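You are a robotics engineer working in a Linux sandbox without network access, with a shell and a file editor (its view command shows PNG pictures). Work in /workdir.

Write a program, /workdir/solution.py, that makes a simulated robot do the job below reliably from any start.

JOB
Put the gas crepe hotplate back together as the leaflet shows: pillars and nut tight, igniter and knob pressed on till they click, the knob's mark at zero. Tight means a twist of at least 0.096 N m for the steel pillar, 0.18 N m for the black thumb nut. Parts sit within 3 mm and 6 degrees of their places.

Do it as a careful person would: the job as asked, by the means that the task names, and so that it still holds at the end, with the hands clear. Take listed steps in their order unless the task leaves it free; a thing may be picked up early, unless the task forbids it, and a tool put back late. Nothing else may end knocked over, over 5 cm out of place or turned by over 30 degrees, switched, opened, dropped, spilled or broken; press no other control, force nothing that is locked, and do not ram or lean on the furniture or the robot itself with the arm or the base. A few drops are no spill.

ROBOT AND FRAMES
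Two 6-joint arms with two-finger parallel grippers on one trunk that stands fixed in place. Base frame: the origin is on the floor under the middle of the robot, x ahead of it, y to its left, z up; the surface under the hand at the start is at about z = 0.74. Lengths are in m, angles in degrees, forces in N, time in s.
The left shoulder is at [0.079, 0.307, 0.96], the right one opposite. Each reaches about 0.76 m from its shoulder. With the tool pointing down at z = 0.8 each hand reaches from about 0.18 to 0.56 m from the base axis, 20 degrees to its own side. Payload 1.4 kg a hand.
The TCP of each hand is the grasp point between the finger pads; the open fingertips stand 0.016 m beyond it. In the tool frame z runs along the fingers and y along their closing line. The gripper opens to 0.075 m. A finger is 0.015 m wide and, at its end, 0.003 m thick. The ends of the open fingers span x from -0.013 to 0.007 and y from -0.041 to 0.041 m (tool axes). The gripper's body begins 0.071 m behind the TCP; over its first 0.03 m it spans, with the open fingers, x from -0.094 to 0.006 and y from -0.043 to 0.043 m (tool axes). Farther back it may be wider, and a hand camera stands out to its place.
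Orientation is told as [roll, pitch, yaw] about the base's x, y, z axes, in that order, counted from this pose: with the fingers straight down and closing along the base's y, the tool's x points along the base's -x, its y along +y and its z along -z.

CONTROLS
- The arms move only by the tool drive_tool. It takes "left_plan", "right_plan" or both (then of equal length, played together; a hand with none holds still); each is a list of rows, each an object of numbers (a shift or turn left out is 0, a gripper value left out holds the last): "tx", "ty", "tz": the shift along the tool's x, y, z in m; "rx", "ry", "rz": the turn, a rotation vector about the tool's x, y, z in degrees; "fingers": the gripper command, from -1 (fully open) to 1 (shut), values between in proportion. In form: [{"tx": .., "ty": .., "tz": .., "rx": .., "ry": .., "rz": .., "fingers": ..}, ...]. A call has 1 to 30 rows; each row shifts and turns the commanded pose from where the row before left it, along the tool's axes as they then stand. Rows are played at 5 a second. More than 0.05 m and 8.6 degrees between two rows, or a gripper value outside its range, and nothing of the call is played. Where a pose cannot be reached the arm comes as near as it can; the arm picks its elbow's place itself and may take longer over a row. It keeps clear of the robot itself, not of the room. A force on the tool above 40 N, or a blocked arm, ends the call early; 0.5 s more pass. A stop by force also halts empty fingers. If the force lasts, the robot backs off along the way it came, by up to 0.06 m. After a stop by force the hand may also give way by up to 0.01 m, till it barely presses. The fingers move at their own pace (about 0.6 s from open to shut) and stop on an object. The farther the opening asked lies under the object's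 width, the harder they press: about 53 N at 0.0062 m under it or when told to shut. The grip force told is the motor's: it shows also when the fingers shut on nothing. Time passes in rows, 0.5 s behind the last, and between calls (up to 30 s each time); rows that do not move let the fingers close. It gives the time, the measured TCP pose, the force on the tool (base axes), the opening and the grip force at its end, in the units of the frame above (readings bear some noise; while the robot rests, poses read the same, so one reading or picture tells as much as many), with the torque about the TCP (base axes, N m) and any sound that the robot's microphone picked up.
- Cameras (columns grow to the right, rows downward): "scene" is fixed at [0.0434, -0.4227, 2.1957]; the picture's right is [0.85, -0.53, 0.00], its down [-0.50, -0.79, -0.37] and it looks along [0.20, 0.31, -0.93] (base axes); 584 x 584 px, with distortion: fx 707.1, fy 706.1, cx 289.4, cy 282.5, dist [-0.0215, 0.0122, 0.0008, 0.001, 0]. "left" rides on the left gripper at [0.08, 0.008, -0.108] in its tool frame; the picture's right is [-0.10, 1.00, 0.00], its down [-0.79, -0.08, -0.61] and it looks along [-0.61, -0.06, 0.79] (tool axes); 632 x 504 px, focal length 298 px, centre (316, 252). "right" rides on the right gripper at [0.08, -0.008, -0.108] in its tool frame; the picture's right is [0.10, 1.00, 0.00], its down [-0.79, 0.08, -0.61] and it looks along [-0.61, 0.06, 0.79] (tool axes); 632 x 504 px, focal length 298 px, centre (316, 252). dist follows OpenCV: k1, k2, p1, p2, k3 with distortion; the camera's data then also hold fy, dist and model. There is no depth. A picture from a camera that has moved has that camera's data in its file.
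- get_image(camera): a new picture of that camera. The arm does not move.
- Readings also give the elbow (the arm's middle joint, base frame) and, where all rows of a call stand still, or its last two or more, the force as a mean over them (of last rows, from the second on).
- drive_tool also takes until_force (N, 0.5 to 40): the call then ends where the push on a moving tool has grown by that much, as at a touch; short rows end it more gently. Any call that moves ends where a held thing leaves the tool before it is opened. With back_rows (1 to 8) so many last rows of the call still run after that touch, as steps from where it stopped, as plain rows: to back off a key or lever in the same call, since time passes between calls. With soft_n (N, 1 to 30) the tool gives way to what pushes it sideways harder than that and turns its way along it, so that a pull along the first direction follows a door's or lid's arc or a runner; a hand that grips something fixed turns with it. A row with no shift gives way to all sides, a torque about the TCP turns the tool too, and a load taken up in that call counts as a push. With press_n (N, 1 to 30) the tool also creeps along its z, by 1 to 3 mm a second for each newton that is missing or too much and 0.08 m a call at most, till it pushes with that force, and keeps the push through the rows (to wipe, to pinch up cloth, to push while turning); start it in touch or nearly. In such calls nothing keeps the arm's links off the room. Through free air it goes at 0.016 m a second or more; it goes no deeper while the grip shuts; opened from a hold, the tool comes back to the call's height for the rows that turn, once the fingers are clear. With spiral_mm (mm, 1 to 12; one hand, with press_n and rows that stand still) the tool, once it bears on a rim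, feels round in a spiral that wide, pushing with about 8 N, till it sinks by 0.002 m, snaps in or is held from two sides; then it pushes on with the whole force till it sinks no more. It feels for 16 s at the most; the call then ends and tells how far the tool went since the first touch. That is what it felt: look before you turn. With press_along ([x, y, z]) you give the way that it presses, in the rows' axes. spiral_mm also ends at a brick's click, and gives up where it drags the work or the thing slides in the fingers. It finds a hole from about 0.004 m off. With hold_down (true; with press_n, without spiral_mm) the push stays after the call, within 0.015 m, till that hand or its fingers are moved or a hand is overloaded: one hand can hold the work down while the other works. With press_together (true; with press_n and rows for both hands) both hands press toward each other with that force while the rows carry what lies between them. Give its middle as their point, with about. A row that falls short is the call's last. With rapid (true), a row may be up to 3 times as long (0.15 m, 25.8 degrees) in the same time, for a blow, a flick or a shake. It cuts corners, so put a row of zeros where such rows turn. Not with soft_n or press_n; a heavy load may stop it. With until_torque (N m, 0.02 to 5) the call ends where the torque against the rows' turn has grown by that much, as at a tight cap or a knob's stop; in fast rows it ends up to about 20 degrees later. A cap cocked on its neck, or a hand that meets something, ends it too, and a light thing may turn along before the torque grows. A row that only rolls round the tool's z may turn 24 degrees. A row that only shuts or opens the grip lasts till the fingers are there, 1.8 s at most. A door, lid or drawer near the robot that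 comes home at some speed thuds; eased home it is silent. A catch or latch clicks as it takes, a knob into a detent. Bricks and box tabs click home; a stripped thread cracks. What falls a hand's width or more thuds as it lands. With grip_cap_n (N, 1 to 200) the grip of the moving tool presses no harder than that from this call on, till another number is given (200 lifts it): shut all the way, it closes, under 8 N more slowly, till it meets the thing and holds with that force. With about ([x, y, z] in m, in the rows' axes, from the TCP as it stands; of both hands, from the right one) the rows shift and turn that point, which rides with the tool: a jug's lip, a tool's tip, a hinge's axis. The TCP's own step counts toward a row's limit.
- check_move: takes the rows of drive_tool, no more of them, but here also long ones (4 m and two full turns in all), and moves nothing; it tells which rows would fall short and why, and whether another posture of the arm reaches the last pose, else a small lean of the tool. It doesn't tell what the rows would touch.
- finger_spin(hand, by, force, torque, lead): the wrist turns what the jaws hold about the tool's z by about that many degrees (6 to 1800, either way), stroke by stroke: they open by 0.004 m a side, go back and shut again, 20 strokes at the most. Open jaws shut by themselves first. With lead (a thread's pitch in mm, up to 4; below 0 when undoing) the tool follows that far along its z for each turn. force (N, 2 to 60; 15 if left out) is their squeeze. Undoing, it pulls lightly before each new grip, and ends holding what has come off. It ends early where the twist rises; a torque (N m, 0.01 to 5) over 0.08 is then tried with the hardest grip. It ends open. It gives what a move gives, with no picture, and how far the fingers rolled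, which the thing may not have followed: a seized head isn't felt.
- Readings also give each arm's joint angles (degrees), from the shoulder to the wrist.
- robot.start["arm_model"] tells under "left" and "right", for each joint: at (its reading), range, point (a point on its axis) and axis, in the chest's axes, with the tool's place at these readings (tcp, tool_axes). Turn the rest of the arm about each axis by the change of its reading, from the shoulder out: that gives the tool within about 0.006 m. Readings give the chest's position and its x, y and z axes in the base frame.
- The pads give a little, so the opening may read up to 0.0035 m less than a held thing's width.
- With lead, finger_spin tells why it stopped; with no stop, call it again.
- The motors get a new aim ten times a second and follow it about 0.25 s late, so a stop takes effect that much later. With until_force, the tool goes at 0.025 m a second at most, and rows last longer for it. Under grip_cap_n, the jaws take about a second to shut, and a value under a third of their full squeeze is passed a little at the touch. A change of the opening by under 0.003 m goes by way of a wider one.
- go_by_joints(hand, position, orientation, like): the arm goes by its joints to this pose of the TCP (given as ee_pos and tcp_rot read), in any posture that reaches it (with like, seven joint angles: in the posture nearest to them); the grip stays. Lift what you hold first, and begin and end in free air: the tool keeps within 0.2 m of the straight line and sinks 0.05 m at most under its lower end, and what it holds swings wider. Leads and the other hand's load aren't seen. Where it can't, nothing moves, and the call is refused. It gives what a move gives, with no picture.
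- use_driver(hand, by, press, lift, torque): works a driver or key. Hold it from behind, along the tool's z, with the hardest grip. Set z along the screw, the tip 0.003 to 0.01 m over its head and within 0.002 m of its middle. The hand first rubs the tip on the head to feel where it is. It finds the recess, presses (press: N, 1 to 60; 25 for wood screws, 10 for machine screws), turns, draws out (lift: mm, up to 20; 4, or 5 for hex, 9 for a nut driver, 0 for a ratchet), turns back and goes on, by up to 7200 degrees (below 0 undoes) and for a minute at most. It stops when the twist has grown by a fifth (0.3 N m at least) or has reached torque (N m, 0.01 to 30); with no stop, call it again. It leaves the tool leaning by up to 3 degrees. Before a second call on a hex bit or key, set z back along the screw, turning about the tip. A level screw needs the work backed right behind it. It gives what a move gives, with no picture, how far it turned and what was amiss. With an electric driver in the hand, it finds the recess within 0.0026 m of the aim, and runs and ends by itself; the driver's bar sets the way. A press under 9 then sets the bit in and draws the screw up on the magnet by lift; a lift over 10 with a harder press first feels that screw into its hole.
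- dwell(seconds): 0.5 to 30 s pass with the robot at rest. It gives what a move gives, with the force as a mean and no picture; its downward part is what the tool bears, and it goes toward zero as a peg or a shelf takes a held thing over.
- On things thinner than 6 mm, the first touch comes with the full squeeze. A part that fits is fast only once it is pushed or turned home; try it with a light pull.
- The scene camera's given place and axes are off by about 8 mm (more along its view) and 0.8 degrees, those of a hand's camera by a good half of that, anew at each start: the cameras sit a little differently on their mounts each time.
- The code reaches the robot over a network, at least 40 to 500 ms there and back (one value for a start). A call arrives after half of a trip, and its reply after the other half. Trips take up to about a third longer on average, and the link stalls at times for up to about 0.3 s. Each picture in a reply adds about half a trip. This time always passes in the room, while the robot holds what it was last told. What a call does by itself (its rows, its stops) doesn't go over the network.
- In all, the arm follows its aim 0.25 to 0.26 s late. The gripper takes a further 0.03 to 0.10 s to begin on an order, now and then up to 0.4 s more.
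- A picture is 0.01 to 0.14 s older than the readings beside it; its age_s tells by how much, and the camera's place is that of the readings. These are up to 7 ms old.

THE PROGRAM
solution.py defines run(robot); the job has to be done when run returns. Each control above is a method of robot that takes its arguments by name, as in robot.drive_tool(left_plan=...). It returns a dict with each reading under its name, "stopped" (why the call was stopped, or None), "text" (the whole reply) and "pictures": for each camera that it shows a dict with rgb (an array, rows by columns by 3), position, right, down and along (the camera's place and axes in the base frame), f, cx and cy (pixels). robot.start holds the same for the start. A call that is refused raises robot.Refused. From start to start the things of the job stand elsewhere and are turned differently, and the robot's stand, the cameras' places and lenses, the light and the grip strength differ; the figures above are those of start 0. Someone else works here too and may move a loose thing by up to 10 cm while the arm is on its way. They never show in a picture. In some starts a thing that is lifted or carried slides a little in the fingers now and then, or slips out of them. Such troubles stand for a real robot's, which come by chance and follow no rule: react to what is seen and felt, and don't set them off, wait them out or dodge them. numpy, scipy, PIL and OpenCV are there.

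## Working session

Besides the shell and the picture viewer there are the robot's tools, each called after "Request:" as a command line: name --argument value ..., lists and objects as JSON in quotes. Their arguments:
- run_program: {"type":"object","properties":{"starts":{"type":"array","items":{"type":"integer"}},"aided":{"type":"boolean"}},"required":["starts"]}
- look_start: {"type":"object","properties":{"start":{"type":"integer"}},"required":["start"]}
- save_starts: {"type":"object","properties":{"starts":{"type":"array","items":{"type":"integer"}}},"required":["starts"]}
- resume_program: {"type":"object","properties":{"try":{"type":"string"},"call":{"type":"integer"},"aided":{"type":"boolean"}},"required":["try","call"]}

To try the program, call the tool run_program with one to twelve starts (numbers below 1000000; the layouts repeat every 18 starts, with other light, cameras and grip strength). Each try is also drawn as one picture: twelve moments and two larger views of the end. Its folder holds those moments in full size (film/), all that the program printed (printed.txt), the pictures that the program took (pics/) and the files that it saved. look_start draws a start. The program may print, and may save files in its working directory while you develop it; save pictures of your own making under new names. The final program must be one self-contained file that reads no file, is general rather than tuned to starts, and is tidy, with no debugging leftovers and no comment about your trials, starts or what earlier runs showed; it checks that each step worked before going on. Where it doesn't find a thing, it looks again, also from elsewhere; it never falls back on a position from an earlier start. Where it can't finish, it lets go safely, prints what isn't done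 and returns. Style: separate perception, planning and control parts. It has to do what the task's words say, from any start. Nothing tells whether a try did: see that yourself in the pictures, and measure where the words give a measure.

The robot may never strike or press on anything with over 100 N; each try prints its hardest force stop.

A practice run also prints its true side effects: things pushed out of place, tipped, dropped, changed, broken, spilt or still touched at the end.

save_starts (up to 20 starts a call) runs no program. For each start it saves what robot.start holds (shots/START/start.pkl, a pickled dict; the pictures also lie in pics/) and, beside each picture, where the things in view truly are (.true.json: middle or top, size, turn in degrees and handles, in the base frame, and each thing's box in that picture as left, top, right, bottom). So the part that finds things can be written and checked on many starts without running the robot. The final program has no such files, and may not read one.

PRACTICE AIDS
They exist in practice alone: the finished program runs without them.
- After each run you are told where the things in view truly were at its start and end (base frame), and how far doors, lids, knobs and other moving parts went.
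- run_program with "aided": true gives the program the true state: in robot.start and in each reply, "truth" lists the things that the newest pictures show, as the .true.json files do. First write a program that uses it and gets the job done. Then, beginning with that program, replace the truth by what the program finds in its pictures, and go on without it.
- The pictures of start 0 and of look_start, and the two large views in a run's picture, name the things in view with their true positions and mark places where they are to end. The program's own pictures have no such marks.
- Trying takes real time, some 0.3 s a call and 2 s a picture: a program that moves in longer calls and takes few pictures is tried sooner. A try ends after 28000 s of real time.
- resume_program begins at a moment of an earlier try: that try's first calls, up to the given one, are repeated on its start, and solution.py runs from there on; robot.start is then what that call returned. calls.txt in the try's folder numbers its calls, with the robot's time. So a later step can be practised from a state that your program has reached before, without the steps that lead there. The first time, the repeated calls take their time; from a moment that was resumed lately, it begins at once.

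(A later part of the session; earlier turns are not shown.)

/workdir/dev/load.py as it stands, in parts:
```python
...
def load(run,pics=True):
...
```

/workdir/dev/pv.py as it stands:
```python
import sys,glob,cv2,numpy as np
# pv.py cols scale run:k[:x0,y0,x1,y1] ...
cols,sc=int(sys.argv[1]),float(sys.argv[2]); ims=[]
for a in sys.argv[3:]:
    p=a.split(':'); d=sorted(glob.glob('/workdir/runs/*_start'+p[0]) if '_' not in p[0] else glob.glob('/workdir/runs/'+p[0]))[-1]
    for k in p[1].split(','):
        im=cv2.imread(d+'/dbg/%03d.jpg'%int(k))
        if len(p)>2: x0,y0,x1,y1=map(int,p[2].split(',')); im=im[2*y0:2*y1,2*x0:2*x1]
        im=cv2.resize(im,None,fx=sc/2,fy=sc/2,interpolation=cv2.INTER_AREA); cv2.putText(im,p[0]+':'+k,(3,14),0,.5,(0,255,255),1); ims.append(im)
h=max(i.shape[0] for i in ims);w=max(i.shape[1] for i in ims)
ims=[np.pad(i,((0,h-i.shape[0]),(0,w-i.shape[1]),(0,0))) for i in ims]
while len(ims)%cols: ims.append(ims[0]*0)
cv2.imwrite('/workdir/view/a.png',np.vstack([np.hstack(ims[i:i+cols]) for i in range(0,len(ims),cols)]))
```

View /workdir/view/a.png

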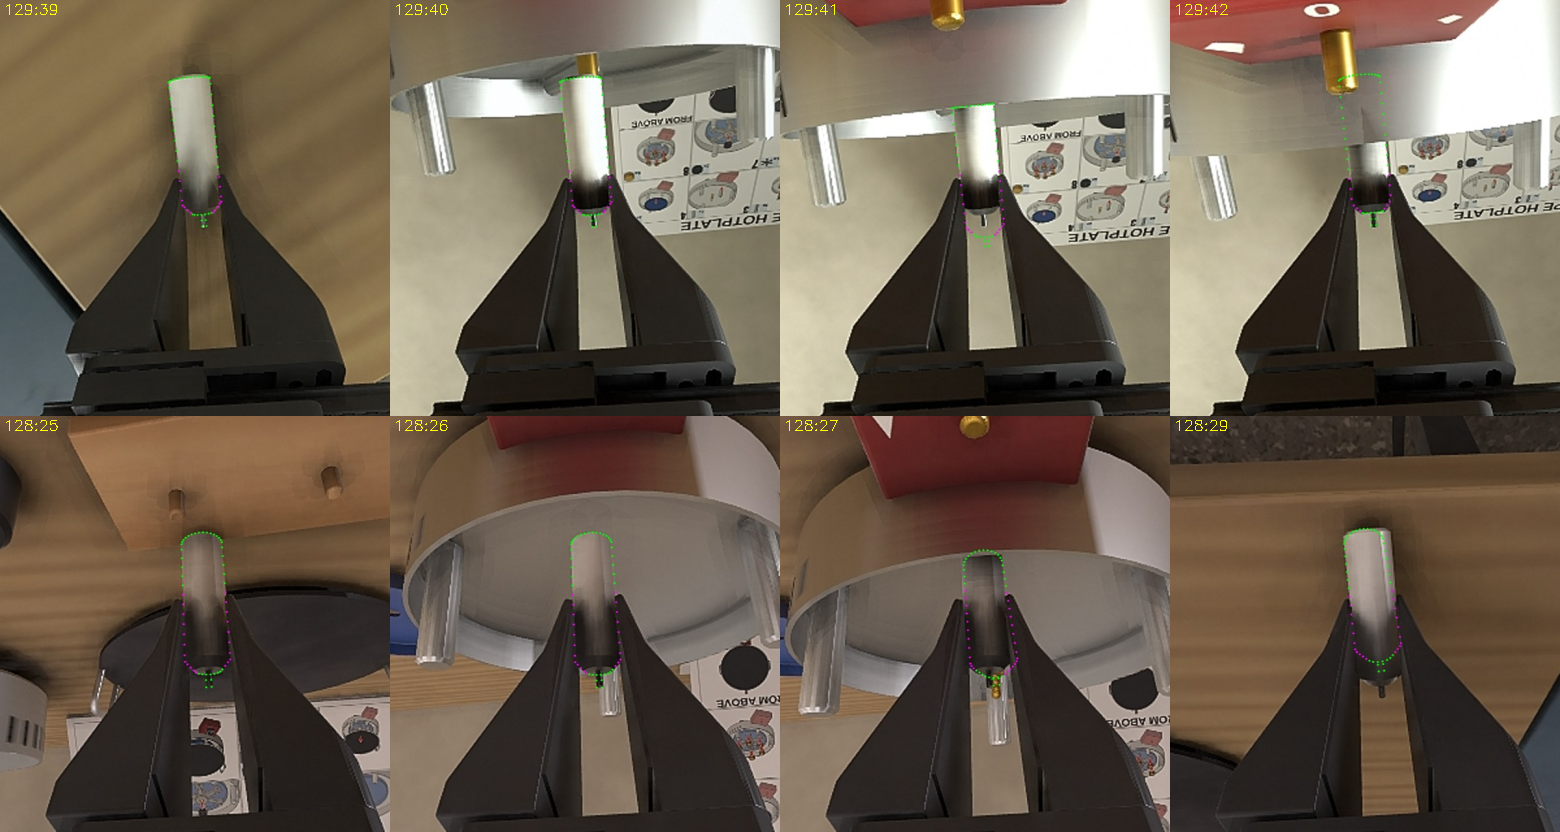

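```bash
cd /workdir; f(){ awk -v a=$2 -v b=$3 '$1>=a && $1<=b' runs/021_start$1/trace.txt | grep -vE "^[0-9]* [0-9]*s (stroke |turn stop|examine|lower|lifted)" | cut -c1-${4:-150}; }; f 128 66 100; echo; f 128 690 725; cat runs/021_start128/printed.txt | head -5; ls runs/021_start128 runs/021_start128/film
```

```text
66 118s chart 18 [] 
66 118s survey 18 table 739.7 [670.5  -3.1 739.7] -0.3 lea 0.52 pla 0.59 shi 0.56 bur 0.66 boa 0.69 sle 0.58 nut 0.76 kno 0.54 ign 0.66 pil 0.50 pil 0
66 118s == body right 2.3651542232312153 [-31.4 -26.4   0. ] 
68 152s sight True [ 0.3 -1.1 -1.3 -0.1  0.  -0. ] 
70 155s sight True [ 0.4 -0.1 -0.7 -0.1 -0.  -0. ] 
72 162s down [ 0.4  0.3  0.2 -0.  -0.2 -0. ] q [24.3 69.6 46.6 13.1 76.2 -8.2] 
73 163s grip 12.7 53.1 
74 165s slide 3.0 0.10 [-1.9 -4.2 -0.6  1.8 -2.8  0.1] [8.3, 4.6, -1.2] 
75 167s slide 4.5 0.22 [-5.8 -7.3 -1.2  1.8 -2.6  0. ] [10.2, 6.4, -0.4] 
76 169s slide 6.0 0.42 [-11.4 -13.1  -2.3   1.5  -2.1  -0.5] [3.0, 3.0, 0.0] 
77 171s slide 7.5 0.63 [-17.8 -19.   -2.2   1.   -1.6  -0.6] [9.7, 6.4, 0.4] 
78 173s slide 9.0 0.84 [-24.  -24.7  -2.5   0.8  -1.2  -0.8] [11.5, 8.2, -0.8] 
79 175s slide 10.5 0.93 [-26.8 -27.5  -2.9   0.6  -0.8  -0.7] [12.7, 7.7, 0.9] 
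89 194s body 3 3 [645.9 -26.2 739.9] -7.29764981451276 
89 194s == steel pillar right True  cost 6.9 lean 65/65 [495.9 278.7 751.7]  
91 200s watch 0.70/47 [ 3.1  3.  -0.1  0.   0.   0. ] tru [12.6  7.8 -0.4] T0 Y167 z12 #1
94 205s watch 0.70/56 [-2.6 -2.8  0.1  0.   0.   0. ] tru [10.   4.9 -0.3] T0 Y167 z12 #2
97 211s watch 0.65/56 [-0.2  0.3  0.1  0.   0.  -0. ] tru [ 9.8  5.2 -0.2] T0 Y167 z12 #3
98 215s down [ 0.5 -0.2  0.6 -0.  -0.1 -0.2] q [ 57.5  73.6  48.   -7.6 103.8  10. ] 
99 216s grip 17.3 31.7 
100 216s in hand 0.69|0.86/26 [ 1.7 -0.9  0.1 -0.4 -0.3 -0.1]  #4

691 1835s over [ 1.2 -1.5 17.7  0.2 -0.2 -0.1] q [26.3 74.3 29.1 21.7 91.8  4.7] 
694 1842s dab [-1.5  0.4] [ 2.8  2.2 10.1  0.5 -1.3 -0.1]  
695 1846s dab [-2.2 -0.7] [ 1.5  2.8 10.6  0.8 -1.4  0.2]  
696 1848s dab [-2.6 -1.9] [ 2.4  0.3  9.1  0.8 -1.6  0.1]  
697 1852s dab [-2.8 -2. ] [-0.4 -2.4  6.8  0.1 -1.  -0. ]  
699 1858s dab [-2.9 -1.2] [ 2.4  1.9  9.8  0.9 -1.8  0. ]  
700 1860s dab [-3.  -2.1] [ 1.2 -1.3  7.   0.2 -1.2 -0.2]  
701 1863s dab [-3.4 -1.4] [ 1.  -1.4  7.9  0.4 -1.5 -0.3]  
702 1866s dab [-3.4 -0.3] [ 1.4  3.9 10.4  0.8 -1.8  0.1]  
703 1870s dab [-3.4 -1.5] [ 0.8  1.   8.5  0.9 -1.5  0. ]  
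704 1873s dab [-3.8 -2.1] [ 0.3  3.2 10.2  0.8 -1.9  0.3]  
707 1877s in hand 0.47|0.47/17 [-0.2  0.1  0.4  0.2  0.7  0. ]  #83
707 1877s sight True drift [-0.5 -0.6 -1.3 -0.1 -0.  -0. ] part [-4.6 -1.3 14.7 -0.2  0.2  0.1] tru [-0.4 -1.   1.1] T2 Y178 z88 
707 1877s burner 0.20/138 [ 0.6  0.8  0.3 -0.1 -0.1  0.1] #84
710 1886s over [ 1.8  0.5 17.7  0.  -0.3  0. ] q [26.5 74.8 28.1 21.8 92.   4.5] 
717 1897s check True 0.14/51 [ 0.7  0.3  3.9 -0.5  0.4 -2.9] tru [ 1.  21.6 30.3] T90 Y-110 z41 #85
719 1900s check True 0.10/52 [ 0.3  0.1  1.7 -0.   0.   0. ] tru [ 0.5 21.3 28.1] T90 Y-110 z41 #86
721 1902s check True 0.06/54 [ 0.1  0.1  0.8 -0.   0.   0. ] tru [ 0.3 21.3 27.2] T90 Y-110 z41 #87
721 1902s !! not seen 
721 1902s !! a brass flame cap is not where it was 
solution.py:464: RuntimeWarning: Mean of empty slice.
  return np.nan_to_num(edge_score(view, uv, normal, outline.style, width, full), nan=unseen).mean(1)
numpy/_core/_methods.py:136: RuntimeWarning: invalid value encountered in divide
  ret = um.true_divide(
FAIL 2733.4 Setback('dev time')
runs/021_start128:
calls.txt
dbg
film
film.png
found.pkl
log.pkl
pics
printed.txt
solution.py
trace.txt

runs/021_start128/film:
00_0s.png
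01_55s.png
02_152s.png
03_242s.png
04_381s.png
05_597s.png
06_928s.png
07_1147s.png
08_1415s.png
09_1754s.png
10_2273s.png
11_2734s.png
```

View /workdir/runs/021_start128/film.png

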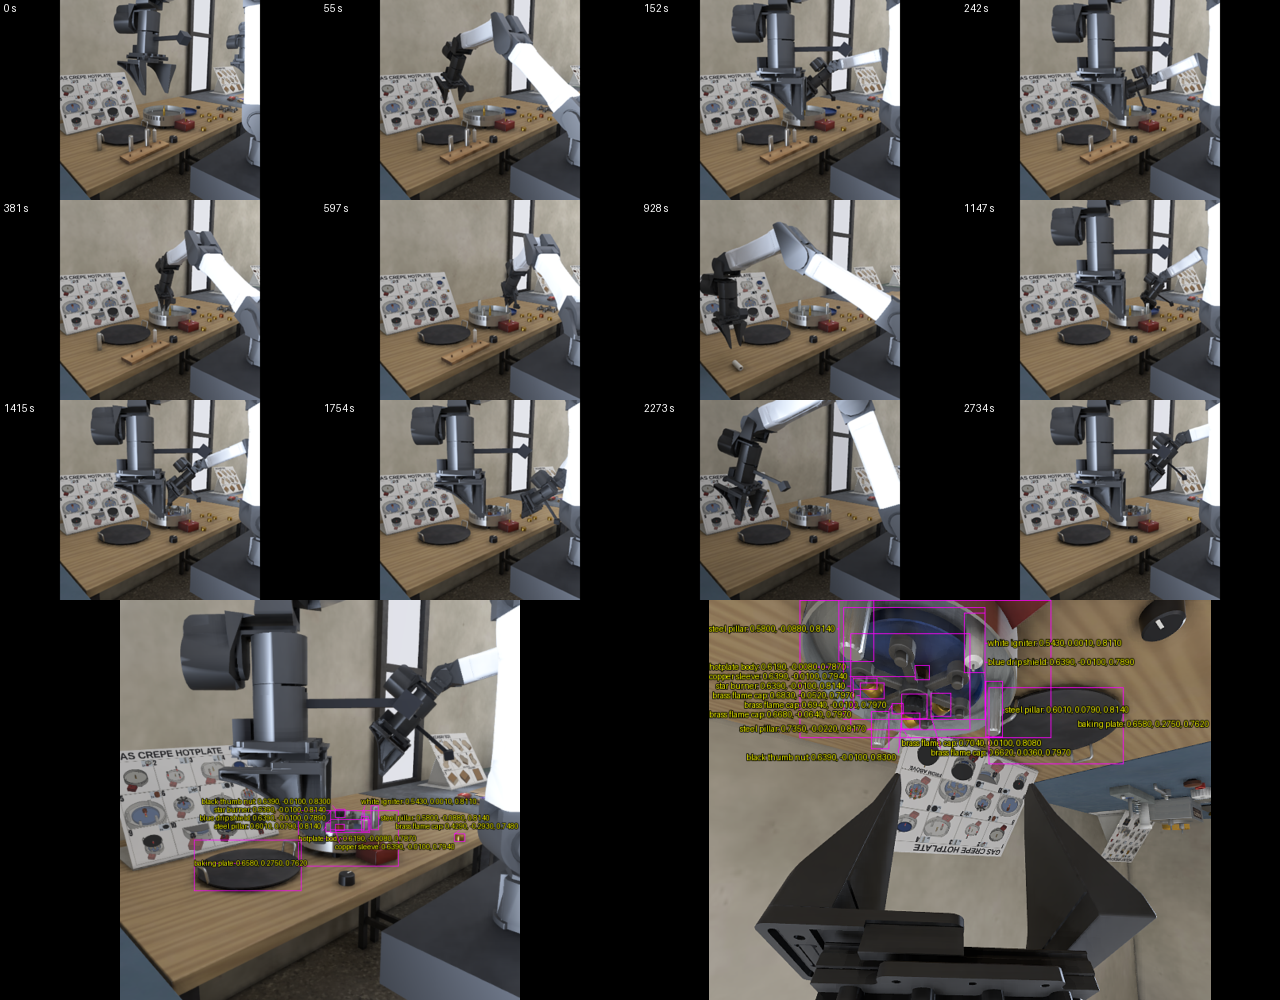

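```bash
cd /workdir; f(){ awk -v a=$2 -v b=$3 '$1>=a && $1<=b' runs/021_start$1/trace.txt | grep -vE "^[0-9]* [0-9]*s (turn stop|examine|lower|lifted|dab|in hand|sight|watch)" | cut -c1-${4:-130}; }; f 128 100 175 | awk 'NR%2==1 || !/stroke /' | head -40; echo;  f 128 500 690 | awk 'NR%3==1 || !/stroke /'
```

```text
109 240s over [-0.7  0.4 11.8 -0.1  0.2  0. ] q [24.1 69.6 47.5 -4.1 97.9  7.8] 
126 285s over [-0.2  0.3 12.9 -0.  -0.2 -0.1] q [24.  69.4 47.8 -4.4 98.   7.8] 
131 294s strokes right 25.0 0.0 70.0 
136 306s down [-0.5  0.3 -0.6 -0.1  0.1  0. ] q [ 23.   69.5  54.9 -16.   92.8   4. ] 
138 308s stroke 0 True -0.07 [-0.7  0.7 -0.4 -0.3 -0.  -0.2] 17.2 36.3   z43 
142 314s stroke 0 True -0.49 [-0.7  0.2 -1.5 -0.   0.1 -2.5] 17.1 36.3   z43 
146 323s stroke 25 True -0.34 [ 0.3 -1.3 -2.8  0.  -0.  -2. ] 16.9 36.6   z43 
150 330s stroke 25 True -0.12 [-0.6  0.5 -2.5 -0.2  0.1 -1.6] 16.9 36.8   z43 
154 337s stroke 38 True -0.08 [ 0.  -0.9 -3.1  0.1  0.   1.9] 17.0 35.5   z43 
158 342s check True 0.70/45 [  2.   -2.    3.8  -0.7  -0.4 -13.2] tru [ 2.4 -2.4  0.8] T0 Y113 z43 #9
158 342s == steel pillar left True  cost 2.1 lean 30/30 [509.8 346.8 739.7]  
165 362s down [-0.7  0.3 -1.1  0.1  0.  -0. ] q [ -8.7  33.  110.3   9.8  85.3  -5.4] 
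166 364s grip 17.4 31.1 
174 381s over [ 0.5  0.3 14.3 -0.1  0.1 -0. ] q [20.8 63.1 41.  49.1 85.8 -3. ] 

500 1253s check True 0.92/40 [0.4 0.7 1.  0.  0.  0. ] tru [0.7 0.2 0.5] T0 Y-101 z44 #59
500 1253s == star burner right True  cost 3.2 lean 44/44 [ 545.9 -504.1  739.7]  
506 1270s down [ 0.3  0.2  0.6 -0.   0.   0.1] q [-31.8  56.3  74.1  32.1  47.6 -64.6] 
507 1272s grip 34.1 41.4 
520 1302s over [-0.3  0.2 34.3 -0.  -0.   0.1] q [26.7 60.7 46.2 27.7 91.3  5. ] 
529 1318s check True 0.76/211 [ 0.9  0.7  0.3 -0.1  0.1 -0.1] tru [1.3 0.2 0.3] T0 Y23 z64 #65
529 1318s == black thumb nut right True  cost 3.2 lean 44/44 [ 711.5 -402.5  739.7]  
535 1333s down [-0.5  0.7  0.7  0.  -0.   0.2] q [-8.  71.5 49.4 13.4 89.5  2.9] 
536 1335s grip 26.5 25.7 
543 1350s over [ 0.2  0.7 15.9  0.  -0.   0.2] q [26.6 59.  51.4 22.4 90.3  3.8] 
563 1402s over [ 0.2 -0.3 16.1  0.   0.  -0.3] q [26.6 57.4 55.3 18.7 90.8  4. ] 
580 1446s over [-0.3 -0.6 16.3  0.1 -0.3 -0.1] q [26.7 55.  61.3 12.7 91.   3.6] 
596 1486s strokes right 440.0 350.0 54.0 
602 1500s down [ 0.6 -0.6  1.2  0.   0.  -0.3] q [ 17.3  70.1  36.   33.8  46.9 -37.4] 
606 1516s stroke 180 False 0.07 [ 2.3 -1.4  1.4  0.1 -0.8  0.8] 26.7 40.3   z87 
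612 1544s stroke 450 False 0.19 [ 1.9 -1.3  1.3  0.2 -0.7  0.7] 26.1 38.2   z87 
618 1573s stroke 720 False 0.10 [ 1.  -1.4  0.9 -0.2 -0.6  0.9] 26.7 40.8   z86 
624 1602s stroke 990 False 0.11 [ 0.7 -1.3 -0.4  0.2 -0.4  1.1] 25.9 40.0   z85 
630 1629s stroke 1260 False 0.20 [ 0.6 -1.  -0.7 -0.2 -0.5  1.1] 26.8 39.6   z84 
636 1659s stroke 1530 False 0.18 [-1.2 -0.8 -0.8  0.1 -0.2  0.9] 25.6 38.9   z84 
642 1688s stroke 1800 False 0.17 [ 0.9 -3.9 -0.9 -0.  -0.3  1.1] 26.6 41.3   z83 
648 1717s stroke 2070 False -0.05 [-0.9 -3.3 -0.4  0.  -0.3  1.5] 25.7 45.8   z82 
654 1739s stroke 2193 True -0.16 [-0.5  5.7  3.7 -0.1 -0.9 -2.3] 26.5 52.6   z82 
658 1744s check True 0.78/40 [ 0.2  0.  -0.3  0.   0.1  0. ] tru [ 0.5 -0.5 -0.3] T0 Y120 z82 #73
658 1744s == brass flame cap right True  cost 6.7 lean 54/54 [446.4 -50.7 739.7]  
663 1761s down [-0.5  0.8  0.1  0.2  0.1  0. ] q [ 44.9  38.7 125.6 -30.3 122.7  32.5] 
664 1763s grip 24.8 15.9 
668 1771s burner 0.15/114 [-0.9 -0.4  0.1 -0.1 -0.1 -0.6] #78
670 1775s burner 0.10/169 [ 0.5 -0.2  0.  -0.2 -0.1 -1.1] #80
673 1784s over [-0.8  1.3 14.3 -0.  -0.2  0.2] q [26.6 74.8 28.5 22.1 91.8  4.6] 
688 1826s burner 0.12/138 [ 0.2  0.4 -0.   0.1 -0.   0.9] #82
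```

```bash
cd /workdir; cat > dev/f.sh <<'E'
#!/bin/bash
# f.sh start a b [exclude] [width]
d=$(ls -d /workdir/runs/*_start$1 | tail -1)
awk -v a=$2 -v b=$3 '$1>=a && $1<=b' $d/trace.txt | grep -vE "^[0-9]* [0-9]*s (turn stop|examine|zzz$4)" | sed -E 's/ +/ /g; s/\[ /[/g; s/ \]/]/g' | cut -c1-${5:-140}
E
chmod +x dev/f.sh; dev/f.sh 131 160 200 '|stroke '; echo; dev/f.sh 133 188 262 '|stroke '
```

```text
171 568s check True 0.63/67 [0. -0.5 0.7 -0.4 0.2 -0.] tru [2. -0.6 0.7] T0 Y-76 z40 #16
177 578s search steel pillar 0.13 [143. 439.9 753.2] 91.70944252194742 0.3500995872677027 tru [-15.8 -75.6 -22.8] T0 Y150 z0 
185 594s ends [-36.23, -59.42] [0.0, 0.0] [142. 474.4 751.2] [0. 1. 0.] 
185 594s == steel pillar left True cost 3.2 lean 45/44 [141.2 440.4 750.3] 
187 600s watch 0.28/67 [-3.9 -0.9 0. -0.1 0. 1.] tru [-215.2 257. -63.8] T0 Y-76 z40 #21
187 600s !! a steel pillar is not where it was 

188 531s sight True [0.5 0. -0.3 0.1 -0. 0.] 
190 534s sight True [0.6 0.3 -0.7 0.3 -0. 0.1] 
191 538s down [-0.1 -0.1 0.6 -0.1 -0. 0.] q [36.4 46.2 72.3 63.5 88.6 96.7] 
209 628s check True 0.67/58 [0. -0. 0.3 0. 0.1 -0.] tru [-0.1 0. 0.3] T0 Y69 z40 #22
215 640s search white igniter 0.13 [259.8 299.7 747.9] 90.23372392363831 0.8394190213674646 tru [-0.2 1.2 -0.8] T90 Y102 z-2 
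220 651s !! the left arm stopped: stopped in row 6 (left hand): the arm was blocked; the commanded pose is now the measured one 
229 664s body 3 3 [450.4 73.6 740.6] -0.621407214187002 
235 677s search white igniter 0.13 [259.5 299.5 748.5] 89.90744911547684 0.7174554749553628 tru [-0.3 1.9 -0.1] T90 Y102 z-2 
243 697s ends [55.16, 1.88] [1.0, 0.0] [231.6 293.2 748.7] [-1. -0.2 0.] 
249 710s search white igniter 0.13 [259.5 299.4 748.6] 90.0857457766266 0.8443366790090173 tru [-0.3 2.5 -0.] T90 Y102 z-2 
257 729s ends [48.22, 11.76] [1.0, 0.0] [231.6 293.1 748.8] [-1. -0.2 0.] 
257 729s !! no white igniter is within reach 
```

```bash
cd /workdir; dev/f.sh 131 85 160 '|stroke |lower'; python3 dev/pv.py 3 0.8 131:1,2,3,17,18,21
```

```text
85 254s ends [-12.11, -9.28] [0.0, 0.0] [143.1 368.5 749.1] [-0. 1. -0.] 
85 254s survey 18 table 741.0 [401.3 131.2 741.] -1.2 lea 0.49 pla 0.65 shi 0.64 bur 0.66 boa 0.61 sle 0.53 nut 0.77 kno 0.60 ign 0.51 pil 0
85 254s == steel pillar left True cost 0.0 lean 0/0 [261.1 448.5 741.] 
87 261s watch 0.67/69 [0.8 1.8 -0. 0. -0. -0.] tru [2.1 1.7 -0.] T0 Y-4 z0 #5
89 264s watch 0.59/67 [0. -0.6 -0. -0.1 -0.1 -0.] tru [2.1 1.1 -0.] T0 Y-4 z0 #6
90 268s down [0.1 0.7 0.1 -0. -0.1 -0.1] q [-31.1 17.2 130.1 31.5 92.4 -35.6] 
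91 270s grip 17.0 34.6 
92 270s in hand 0.47|0.49/35 [-0.5 -0.1 -0. -0.1 0.1 -0.] #7
93 272s lifted [-1.2 -0.7 -3.7 -0.1 0.3 -0.] [-0.7, -1.0, -2.2] 
96 280s in hand 0.78|0.78/36 [0.4 0.2 -0.1 -0.1 -0.7 -0.] #8
96 280s sight True drift [-0.1 0.5 -0.2 0.2 -0. -0.] part [-0.1 2.4 30.4 0.9 -0.2 0.] tru [-0.7 -0.6 1.4] T1 Y34 z69 
98 284s in hand 0.73|0.73/36 [0.5 0.2 -0. 0. -0.7 -0.] #9
98 284s sight True drift [-0. 0.4 -0.2 0.2 -0. -0.] part [-0.3 0.1 18.3 0.3 0.1 -0.1] tru [-0.8 -1.5 1.3] T1 Y34 z57 
99 287s over [0.3 -0.5 13.9 -0.1 -0. 0.1] q [17.7 56.6 49.8 72.4 91.4 52.1] 
104 297s strokes left 442.5 242.5 0.0 
106 301s sight True [0.2 0.3 0.2 -0. -0. -0.] 
108 305s sight True [0.6 -0.3 0.2 -0.1 -0.1 0.] 
110 311s down [0.3 0.8 0.3 -0. -0.1 -0.] q [17. 47.7 69.1 61.7 92. 93.9] 
128 411s check True 0.52/67 [-0.5 -0.1 0.3 -0.3 0.2 0.] tru [0.1 -1.3 0.2] T0 Y39 z40 #10
128 411s == steel pillar left True cost 0.3 lean 10/10 [178.6 473.3 741.] 
130 418s watch 0.71/46 [-0.3 -0.1 0. -0. -0. -0.] tru [1.5 0.6 0.] T0 Y82 z0 #11
132 422s watch 0.81/47 [-0.4 0.3 0. 0. 0. -0.] tru [1.1 0.9 0.] T0 Y82 z0 #12
133 426s down [-1. -0.3 0.4 -0. 0.2 -0.1] q [-54.1 20.4 128.7 39.9 93.8 -8.4] 
134 427s grip 17.3 34.2 
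135 427s in hand 0.80|0.80/10 [0.2 0.2 0. -0.1 0. -0.] #13
136 429s lifted [0.5 0.4 -4. 0. -0. 0.] [-0.8, 0.0, -4.5] 
139 438s in hand 0.89|0.89/35 [-0.4 0.6 -0. 0.5 0.5 -0.] #14
139 438s sight True drift [-0.2 0. 0.2 -0.1 0.2 0.1] part [-0.2 1.5 32.9 0.3 -0. 0.4] tru [2.6 2. 2.9] T0 Y-79 z70 
141 442s in hand 0.81|0.81/35 [-0.3 0.5 -0. 0.4 0.4 0.] #15
141 442s sight True drift [-0.9 -0.9 0.3 -0.1 0.3 -0.] part [-0.7 -1. 16.6 0. 0.4 -0.3] tru [2.4 0.7 2.6] T0 Y-79 z54 
142 445s over [-0.6 -0.3 14.4 -0. -0.1 0.1] q [30.4 15.9 119.1 45. 101.7 -85.1] 
147 455s strokes left 450.0 250.0 0.0 
150 464s sight True [0.7 0.3 0.1 0.2 0.1 0.1] 
152 467s sight True [0.7 0.4 0.1 0.2 0.1 0.1] 
153 471s down [0.5 0.2 0.2 -0. -0.2 -0.1] q [9.2 13.9 122.8 41.7 91.9 93.4] 
```

View /workdir/view/a.png

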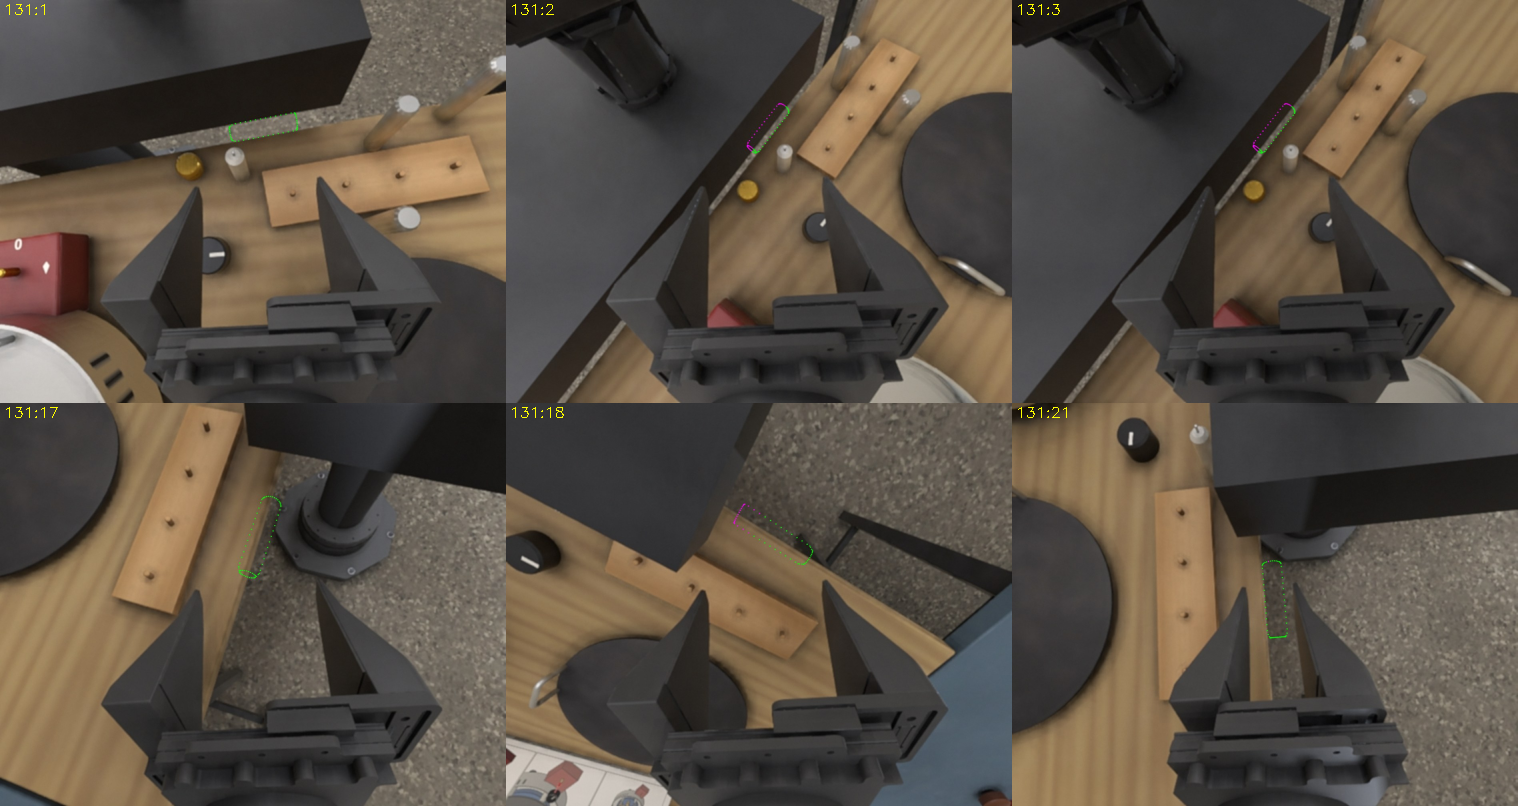

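```bash
cd /workdir; dev/f.sh 133 257 470 '|stroke |dab|lower [1-9]|watch|press' 150; 
```

```text
257 729s ends [48.22, 11.76] [1.0, 0.0] [231.6 293.1 748.8] [-1. -0.2 0.] 
257 729s !! no white igniter is within reach 
266 744s body 0 3 [450.4 73.6 740.6] -0.6214072141899578 
278 768s body 0 3 [524.8 208.9 740.6] -34.70991879462872 
284 778s body 3 3 [524.4 388.5 740.6] 27.603293738447974 
290 790s search white igniter 0.13 [259.8 299.1 749.] 90.0824018146425 0.8830778995171741 tru [-0.4 0.2 0.4] T90 Y102 z-2 
298 805s ends [52.86, 9.9] [1.0, 0.0] [231.1 293.2 749.2] [-1. -0.2 0.] 
298 805s == white igniter left False cost 12.4 lean 11/10 [260. 299.2 748.9] [465.5 74.8 748.6] 
303 830s down [-0.3 0.6 0.3 0.1 0.3 -0.1] q [-2.3 23.6 138.2 32. 87.6 7.2] 
304 831s grip 14.6 24.0 
305 831s in hand 0.96|0.90/29 [1.1 0.5 -0.2 0.1 0.3 -0.5] #37
306 833s lifted [-1.2 -0.5 -2.1 -0. 0.1 -0.2] [0.8, 0.1, -2.0] 
308 839s in hand 0.87|0.87/29 [0.1 -0. 0. -0. -0. -0.1] #38
310 842s in hand 0.82|0.82/29 [0.1 -0. 0.1 -0. -0.1 -0.1] #39
312 848s over [-0.1 0.1 2.9 0.1 -0.1 0.] q [24.6 64.1 58.6 65.4 80.9 52.5] 
313 850s lower -6.0 [0.4 -1.2 1.4 -0.3 0. -0.] 
316 856s == white igniter left True cost 4.0 lean 25/65 [465.5 74.8 748.6] 
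322 871s down [0.7 -0.3 1.3 -0.1 -0. 0.1] q [47.4 46.9 98.2 31.3 112.4 -105.7] 
323 872s grip 14.5 24.9 
324 872s in hand 0.80|0.80/45 [-0.3 0.6 -0.1 0.1 -0.1 0.] #42
325 874s lifted [-2.1 1.1 -4.8 0.4 0.3 -0.] [2.1, -2.5, -3.5] 
328 884s in hand 0.98|0.98/44 [0.3 0. 0.1 -0.3 -0.2 0.1] #43
328 884s sight True drift [-0.9 -0.3 0.2 0. -0.2 0.1] part [-2.4 -0.8 36.6 0.1 -0.2 0.3] tru [0.6 -0.1 1.1] T1 Y-47 z76 
330 887s in hand 0.50|0.70/40 [-1.8 -0. 9.9 -0.6 4.5 -0.5] SLID #44
330 887s sight True drift [-1.6 -0.7 0.4 0. -0.1 0.1] part [-3.8 -2.3 28.3 -2.6 4.4 -0.6] tru [0.6 0.7 10.7] T1 Y-47 z58 
333 896s over [4.1 -0.8 21.7 -0.1 -1.4 0.2] q [7.4 20.6 158.2 -63.3 123. 11.4] 
336 902s lower -5.0 [1.9 0.6 8.4 0.7 -2.7 0.7] snap 
350 940s in hand 0.19|0.62/45 [1.6 -0.2 -9.4 0.1 -0. 0.6] SLID #45
350 940s sight True drift [-3. -7.3 -0.1 -2.3 3.8 1.8] part [-3.5 -6.3 7.2 -1.9 4.5 2.1] tru [-0. -3.7 -0.4] T3 Y-45 z47 
353 949s over [0.2 0.2 15.5 0.2 0.2 -0.1] q [6.3 23.4 162.2 -74.6 120.7 6.7] 
355 953s lower -4.5 [1.1 1.2 -1. 0.1 -0.8 0.3] snappop 
356 954s lower -5.0 [3.6 1. -1.1 0.2 -1.1 0.6] snappop 
360 959s check True 0.61/28 [-2. 4.1 -2.1 0.6 -0.9 8.2] tru [-10.3 -5.6 -1.6] T0 Y-47 z40 #46
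360 959s == blue drip shield left True cost 1.1 lean 8/8 [423.9 -192.6 740.5] 
363 969s !! a blue drip shield is not where it was 
373 989s search blue drip shield 0.13 [456.1 -149.6 740.6] 0.0 0.7074760774041988 tru [-1.2 -1.5 0.] T0 Y-89 z0 
373 989s == blue drip shield left True cost 1.1 lean 8/8 [456.1 -149.6 740.6] 
381 1013s down [0.2 0.2 -0.3 0. -0.1 0.] q [41.1 64.6 55.4 53.8 86.4 69.2] 
382 1014s grip 4.4 51.6 
383 1014s in hand 0.59|0.61/90 [-0.9 1. -0.9 0.6 0.4 -0.4] #50
384 1016s lifted [-5.5 6.4 -12.5 1.5 1.7 0.1] [6.3, -5.5, -4.0] 
387 1024s in hand 0.54|0.55/90 [0.3 0.4 -0.6 0.4 0.1 0.2] #51
387 1024s sight True drift [0.6 0.7 -0.1 0.2 0.1 0.1] part [-7.2 0.9 69.8 -0.2 2.4 0.6] tru [1.2 1.5 -0.2] T2 Y-22 z106 
390 1030s in hand 0.54|0.58/90 [0.1 0.4 -0.7 0.5 0.1 0.2] #52
390 1030s sight True drift [0.3 1.2 -0.3 0.1 0.1 0.1] part [-0.6 -0.5 60.2 -0.2 0.2 -0.2] tru [0.5 1.2 0.2] T0 Y-22 z99 
391 1034s over [0.7 0.2 58.4 0.1 0. 0.1] q [-18. 25.1 102.2 45.5 88.6 77.9] 
397 1046s lower -1.6 [1.5 -0.1 4.7 0. 0. -0.1] 
398 1048s lower -7.0 [1.8 -0.2 4.9 0.1 -0.2 -0.1] 
412 1088s in hand 0.53|0.53/90 [0. 0.5 -1. 0.7 0.3 0.1] #53
412 1088s sight True drift [0.7 0.6 -0.3 0.1 0.1 0.1] part [-0.7 -1.9 60.7 -0.2 0.2 -0.5] tru [1.5 1.8 0.7] T0 Y-23 z100 
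413 1092s over [0.1 -0.9 59.2 -0.1 -0. -0.1] q [-18. 24.7 102.7 45.3 88.5 77.8] 
419 1104s lower -0.8 [1.1 0.9 4.7 0.1 -0. 0.2] 
420 1106s lower -7.0 [1.4 1.1 4.5 0.1 -0.2 0.1] 
433 1144s in hand 0.51|0.54/90 [-0.4 0.4 -1. 0.7 0.6 -0.1] #54
433 1144s sight True drift [0.4 0.9 -0.1 0.2 0.1 0.1] part [-0.9 -0.3 59.8 -0. 0. 0.1] tru [1.2 1.3 0.8] T0 Y-22 z99 
434 1147s over [0.4 -0.3 57.5 0.1 0.1 -0.1] q [-17.9 24.9 102.7 45. 88.9 78.1] 
440 1160s lower -2.5 [1.9 0.2 5. 0.1 -0.2 -0.] 
441 1161s lower -7.0 [2.2 -0.5 5.3 0.1 -0.2 -0.1] 
452 1196s !! a blue drip shield does not go on 
454 1202s in hand 0.54|0.54/90 [-0.7 0.4 -1. 0.6 0.9 -0.2] #55
456 1206s in hand 0.55|0.58/90 [-0.7 0.4 -1. 0.6 0.9 -0.2] #56
457 1209s over [-0.1 -0. 4.3 0.1 0.1 -0.1] q [19.3 37.9 106.1 30.3 84.2 48.2] 
458 1211s lower -5.7 [1.9 -0.7 1.1 -0.3 -0.4 -0.] 
459 1212s lower -6.0 [2.1 -1.7 1.8 -0.4 -0.5 -0.1] 
468 1226s body 3 3 [524.6 387.6 740.7] 27.440542516853895 
468 1226s == blue drip shield left True cost 1.1 lean 8/8 [440. 60. 740.6] 
```

```bash
cd /workdir/dev; cat load.py; python3 - <<'E'
from load import *
import numpy as np
L=load('021_start133',False)
for n,name,kw,r,t in L:
    if 209<=n<=262 and name=='drive_tool':
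        h='left' if 'left_plan' in kw else 'right'
        print(n,'%.0f'%r['time_s'],h[0],len(kw[h+'_plan']),np.round(r[h+'_ee_pos'],2),np.round(r[h+'_joint angles']).astype(int),np.round(r[h+'_wrist_force']).astype(int),(r['stopped'] or '')[:60],r.get('heard',''),[k for k in r if 'reach' in k or 'posture' in k])
    elif 209<=n<=262 and name=='get_image':
        b=[x for x in r.get('truth',[]) if x['name']=='hotplate body']
        if b: print('     body',b[0]['centre'][:2])
E
```

```text
import pickle,cv2,glob,numpy as np
def load(run,pics=True):
    p=sorted(glob.glob(f'/workdir/runs/{run}/log.pkl') or glob.glob(f'/workdir/runs/{run}*/log.pkl'))[0]; out=[]
    with open(p,'rb') as f:
        while True:
            try: n,name,kw,r,t=pickle.load(f)
            except Exception: break
            if pics:
                for c in r['pictures'].values(): c['rgb']=cv2.imdecode(c['rgb'],1)
            out.append((n,name,kw,r,t))
    return out
     body [0.425, 0.075]
210 632 l 12 [0.23 0.28 0.91] [  4   3   0 122  68  89   0] [ 2 -1 -1]   []
     body [0.425, 0.075]
212 635 l 10 [0.2  0.25 0.9 ] [ 14 -23   0 140  62  98  69] [1 2 1]   []
     body [0.425, 0.075]
214 640 l 20 [0.21 0.33 0.9 ] [ -8 -24   0 141  64  80 -87] [ 1 -1  1]   []
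     body [0.425, 0.075]
216 644 l 14 [0.23 0.29 0.83] [  0   2   0 140  41  89  12] [0 2 1]   []
     body [0.425, 0.075]
218 648 l 14 [0.23 0.24 0.81] [ 44  39   0 118  60 109 -28] [-2  2  1]   []
     body [0.425, 0.075]
220 651 l 17 [0.23 0.26 0.8 ] [ 27  41   0 114  63 100 -17] [-1 -1  0] stopped in row 6 (left hand): the arm was blocked; the comma  []
221 652 l 1 [0.23 0.26 0.8 ] [ 27  41   0 114  63 100 -17] [0 0 0]   []
222 652 l 1 [0.23 0.26 0.8 ] [ 27  41   0 114  63 100 -17] [-1  0 -1]   []
223 655 l 11 [0.23 0.26 0.86] [ 27  33   0 113  73 100 -17] [ 0  0 -2]   []
224 658 l 10 [0.39 0.08 0.91] [34 43  0 61 78 89 -2] [-3  1 -1]   []
     body [0.425, 0.076]
226 661 l 7 [0.36 0.1  0.9 ] [ 34  15   0 106  41  89  -1] [ 2 -1 -1]   []
     body [0.425, 0.076]
228 664 l 12 [0.4  0.1  0.91] [ 32  29   0  84  67  79 -78] [-2  1  1]   []
     body [0.425, 0.076]
230 669 l 15 [0.23 0.29 0.91] [  4   4   0 121  68  89  -1] [ 0  0 -1]   []
     body [0.425, 0.076]
232 672 l 10 [0.2  0.25 0.9 ] [ 12 -22   0 140  62  98  68] [1 0 0]   []
     body [0.425, 0.076]
234 677 l 20 [0.21 0.34 0.9 ] [ -9 -23   0 140  64  79 -88] [2 0 1]   []
     body [0.425, 0.076]
236 683 l 18 [0.23 0.29 0.83] [  1 -10   0 149  36  96  42] [1 1 0]   []
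     body [0.425, 0.076]
238 688 l 18 [0.23 0.24 0.81] [ 44  39   0 118  60 109 -29] [0 1 0]   []
     body [0.425, 0.076]
240 693 l 21 [0.27 0.33 0.81] [-21  48   0 101  72  76  15] [0 0 2]   []
     body [0.425, 0.077]
242 697 l 14 [0.22 0.28 0.83] [ 14  -1   0 143  41  89 -34] [ 0 -1  0]   []
     body [0.425, 0.077]
244 701 l 8 [0.23 0.29 0.91] [  4   3   0 122  68  89  -1] [-1 -1 -1]   []
     body [0.425, 0.077]
246 704 l 10 [0.21 0.25 0.9 ] [ 13 -22   0 140  62  98  68] [0 0 0]   []
     body [0.425, 0.077]
248 710 l 20 [0.21 0.34 0.9 ] [ -8 -23   0 140  64  80 -87] [2 0 0]   []
     body [0.425, 0.077]
250 715 l 18 [0.23 0.29 0.83] [  1 -10   0 150  36  96  41] [0 0 0]   []
     body [0.425, 0.077]
252 720 l 18 [0.23 0.24 0.81] [ 44  39   0 118  60 109 -29] [0 1 0]   []
     body [0.425, 0.077]
254 725 l 17 [0.27 0.31 0.82] [-16  47   0 100  74  78  16] [ 0 -5  4]   []
     body [0.501, 0.38]
256 729 l 14 [0.23 0.28 0.83] [ 14  -1   0 143  41  88 -34] [2 0 0]   []
     body [0.501, 0.38]
258 730 l 1 [0.23 0.28 0.83] [ 14  -1   0 143  41  88 -34] [0 1 0]   []
259 731 l 1 [0.23 0.28 0.83] [ 14  -1   0 143  41  88 -34] [0 0 0]   []
260 734 l 11 [0.23 0.28 0.88] [ 14  -8   0 135  56  88 -34] [ 0 -1 -1]   []
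261 737 l 10 [0.39 0.07 0.91] [34 43  0 62 77 88 -2] [-2  0 -1]   []
     body [0.501, 0.38]
```

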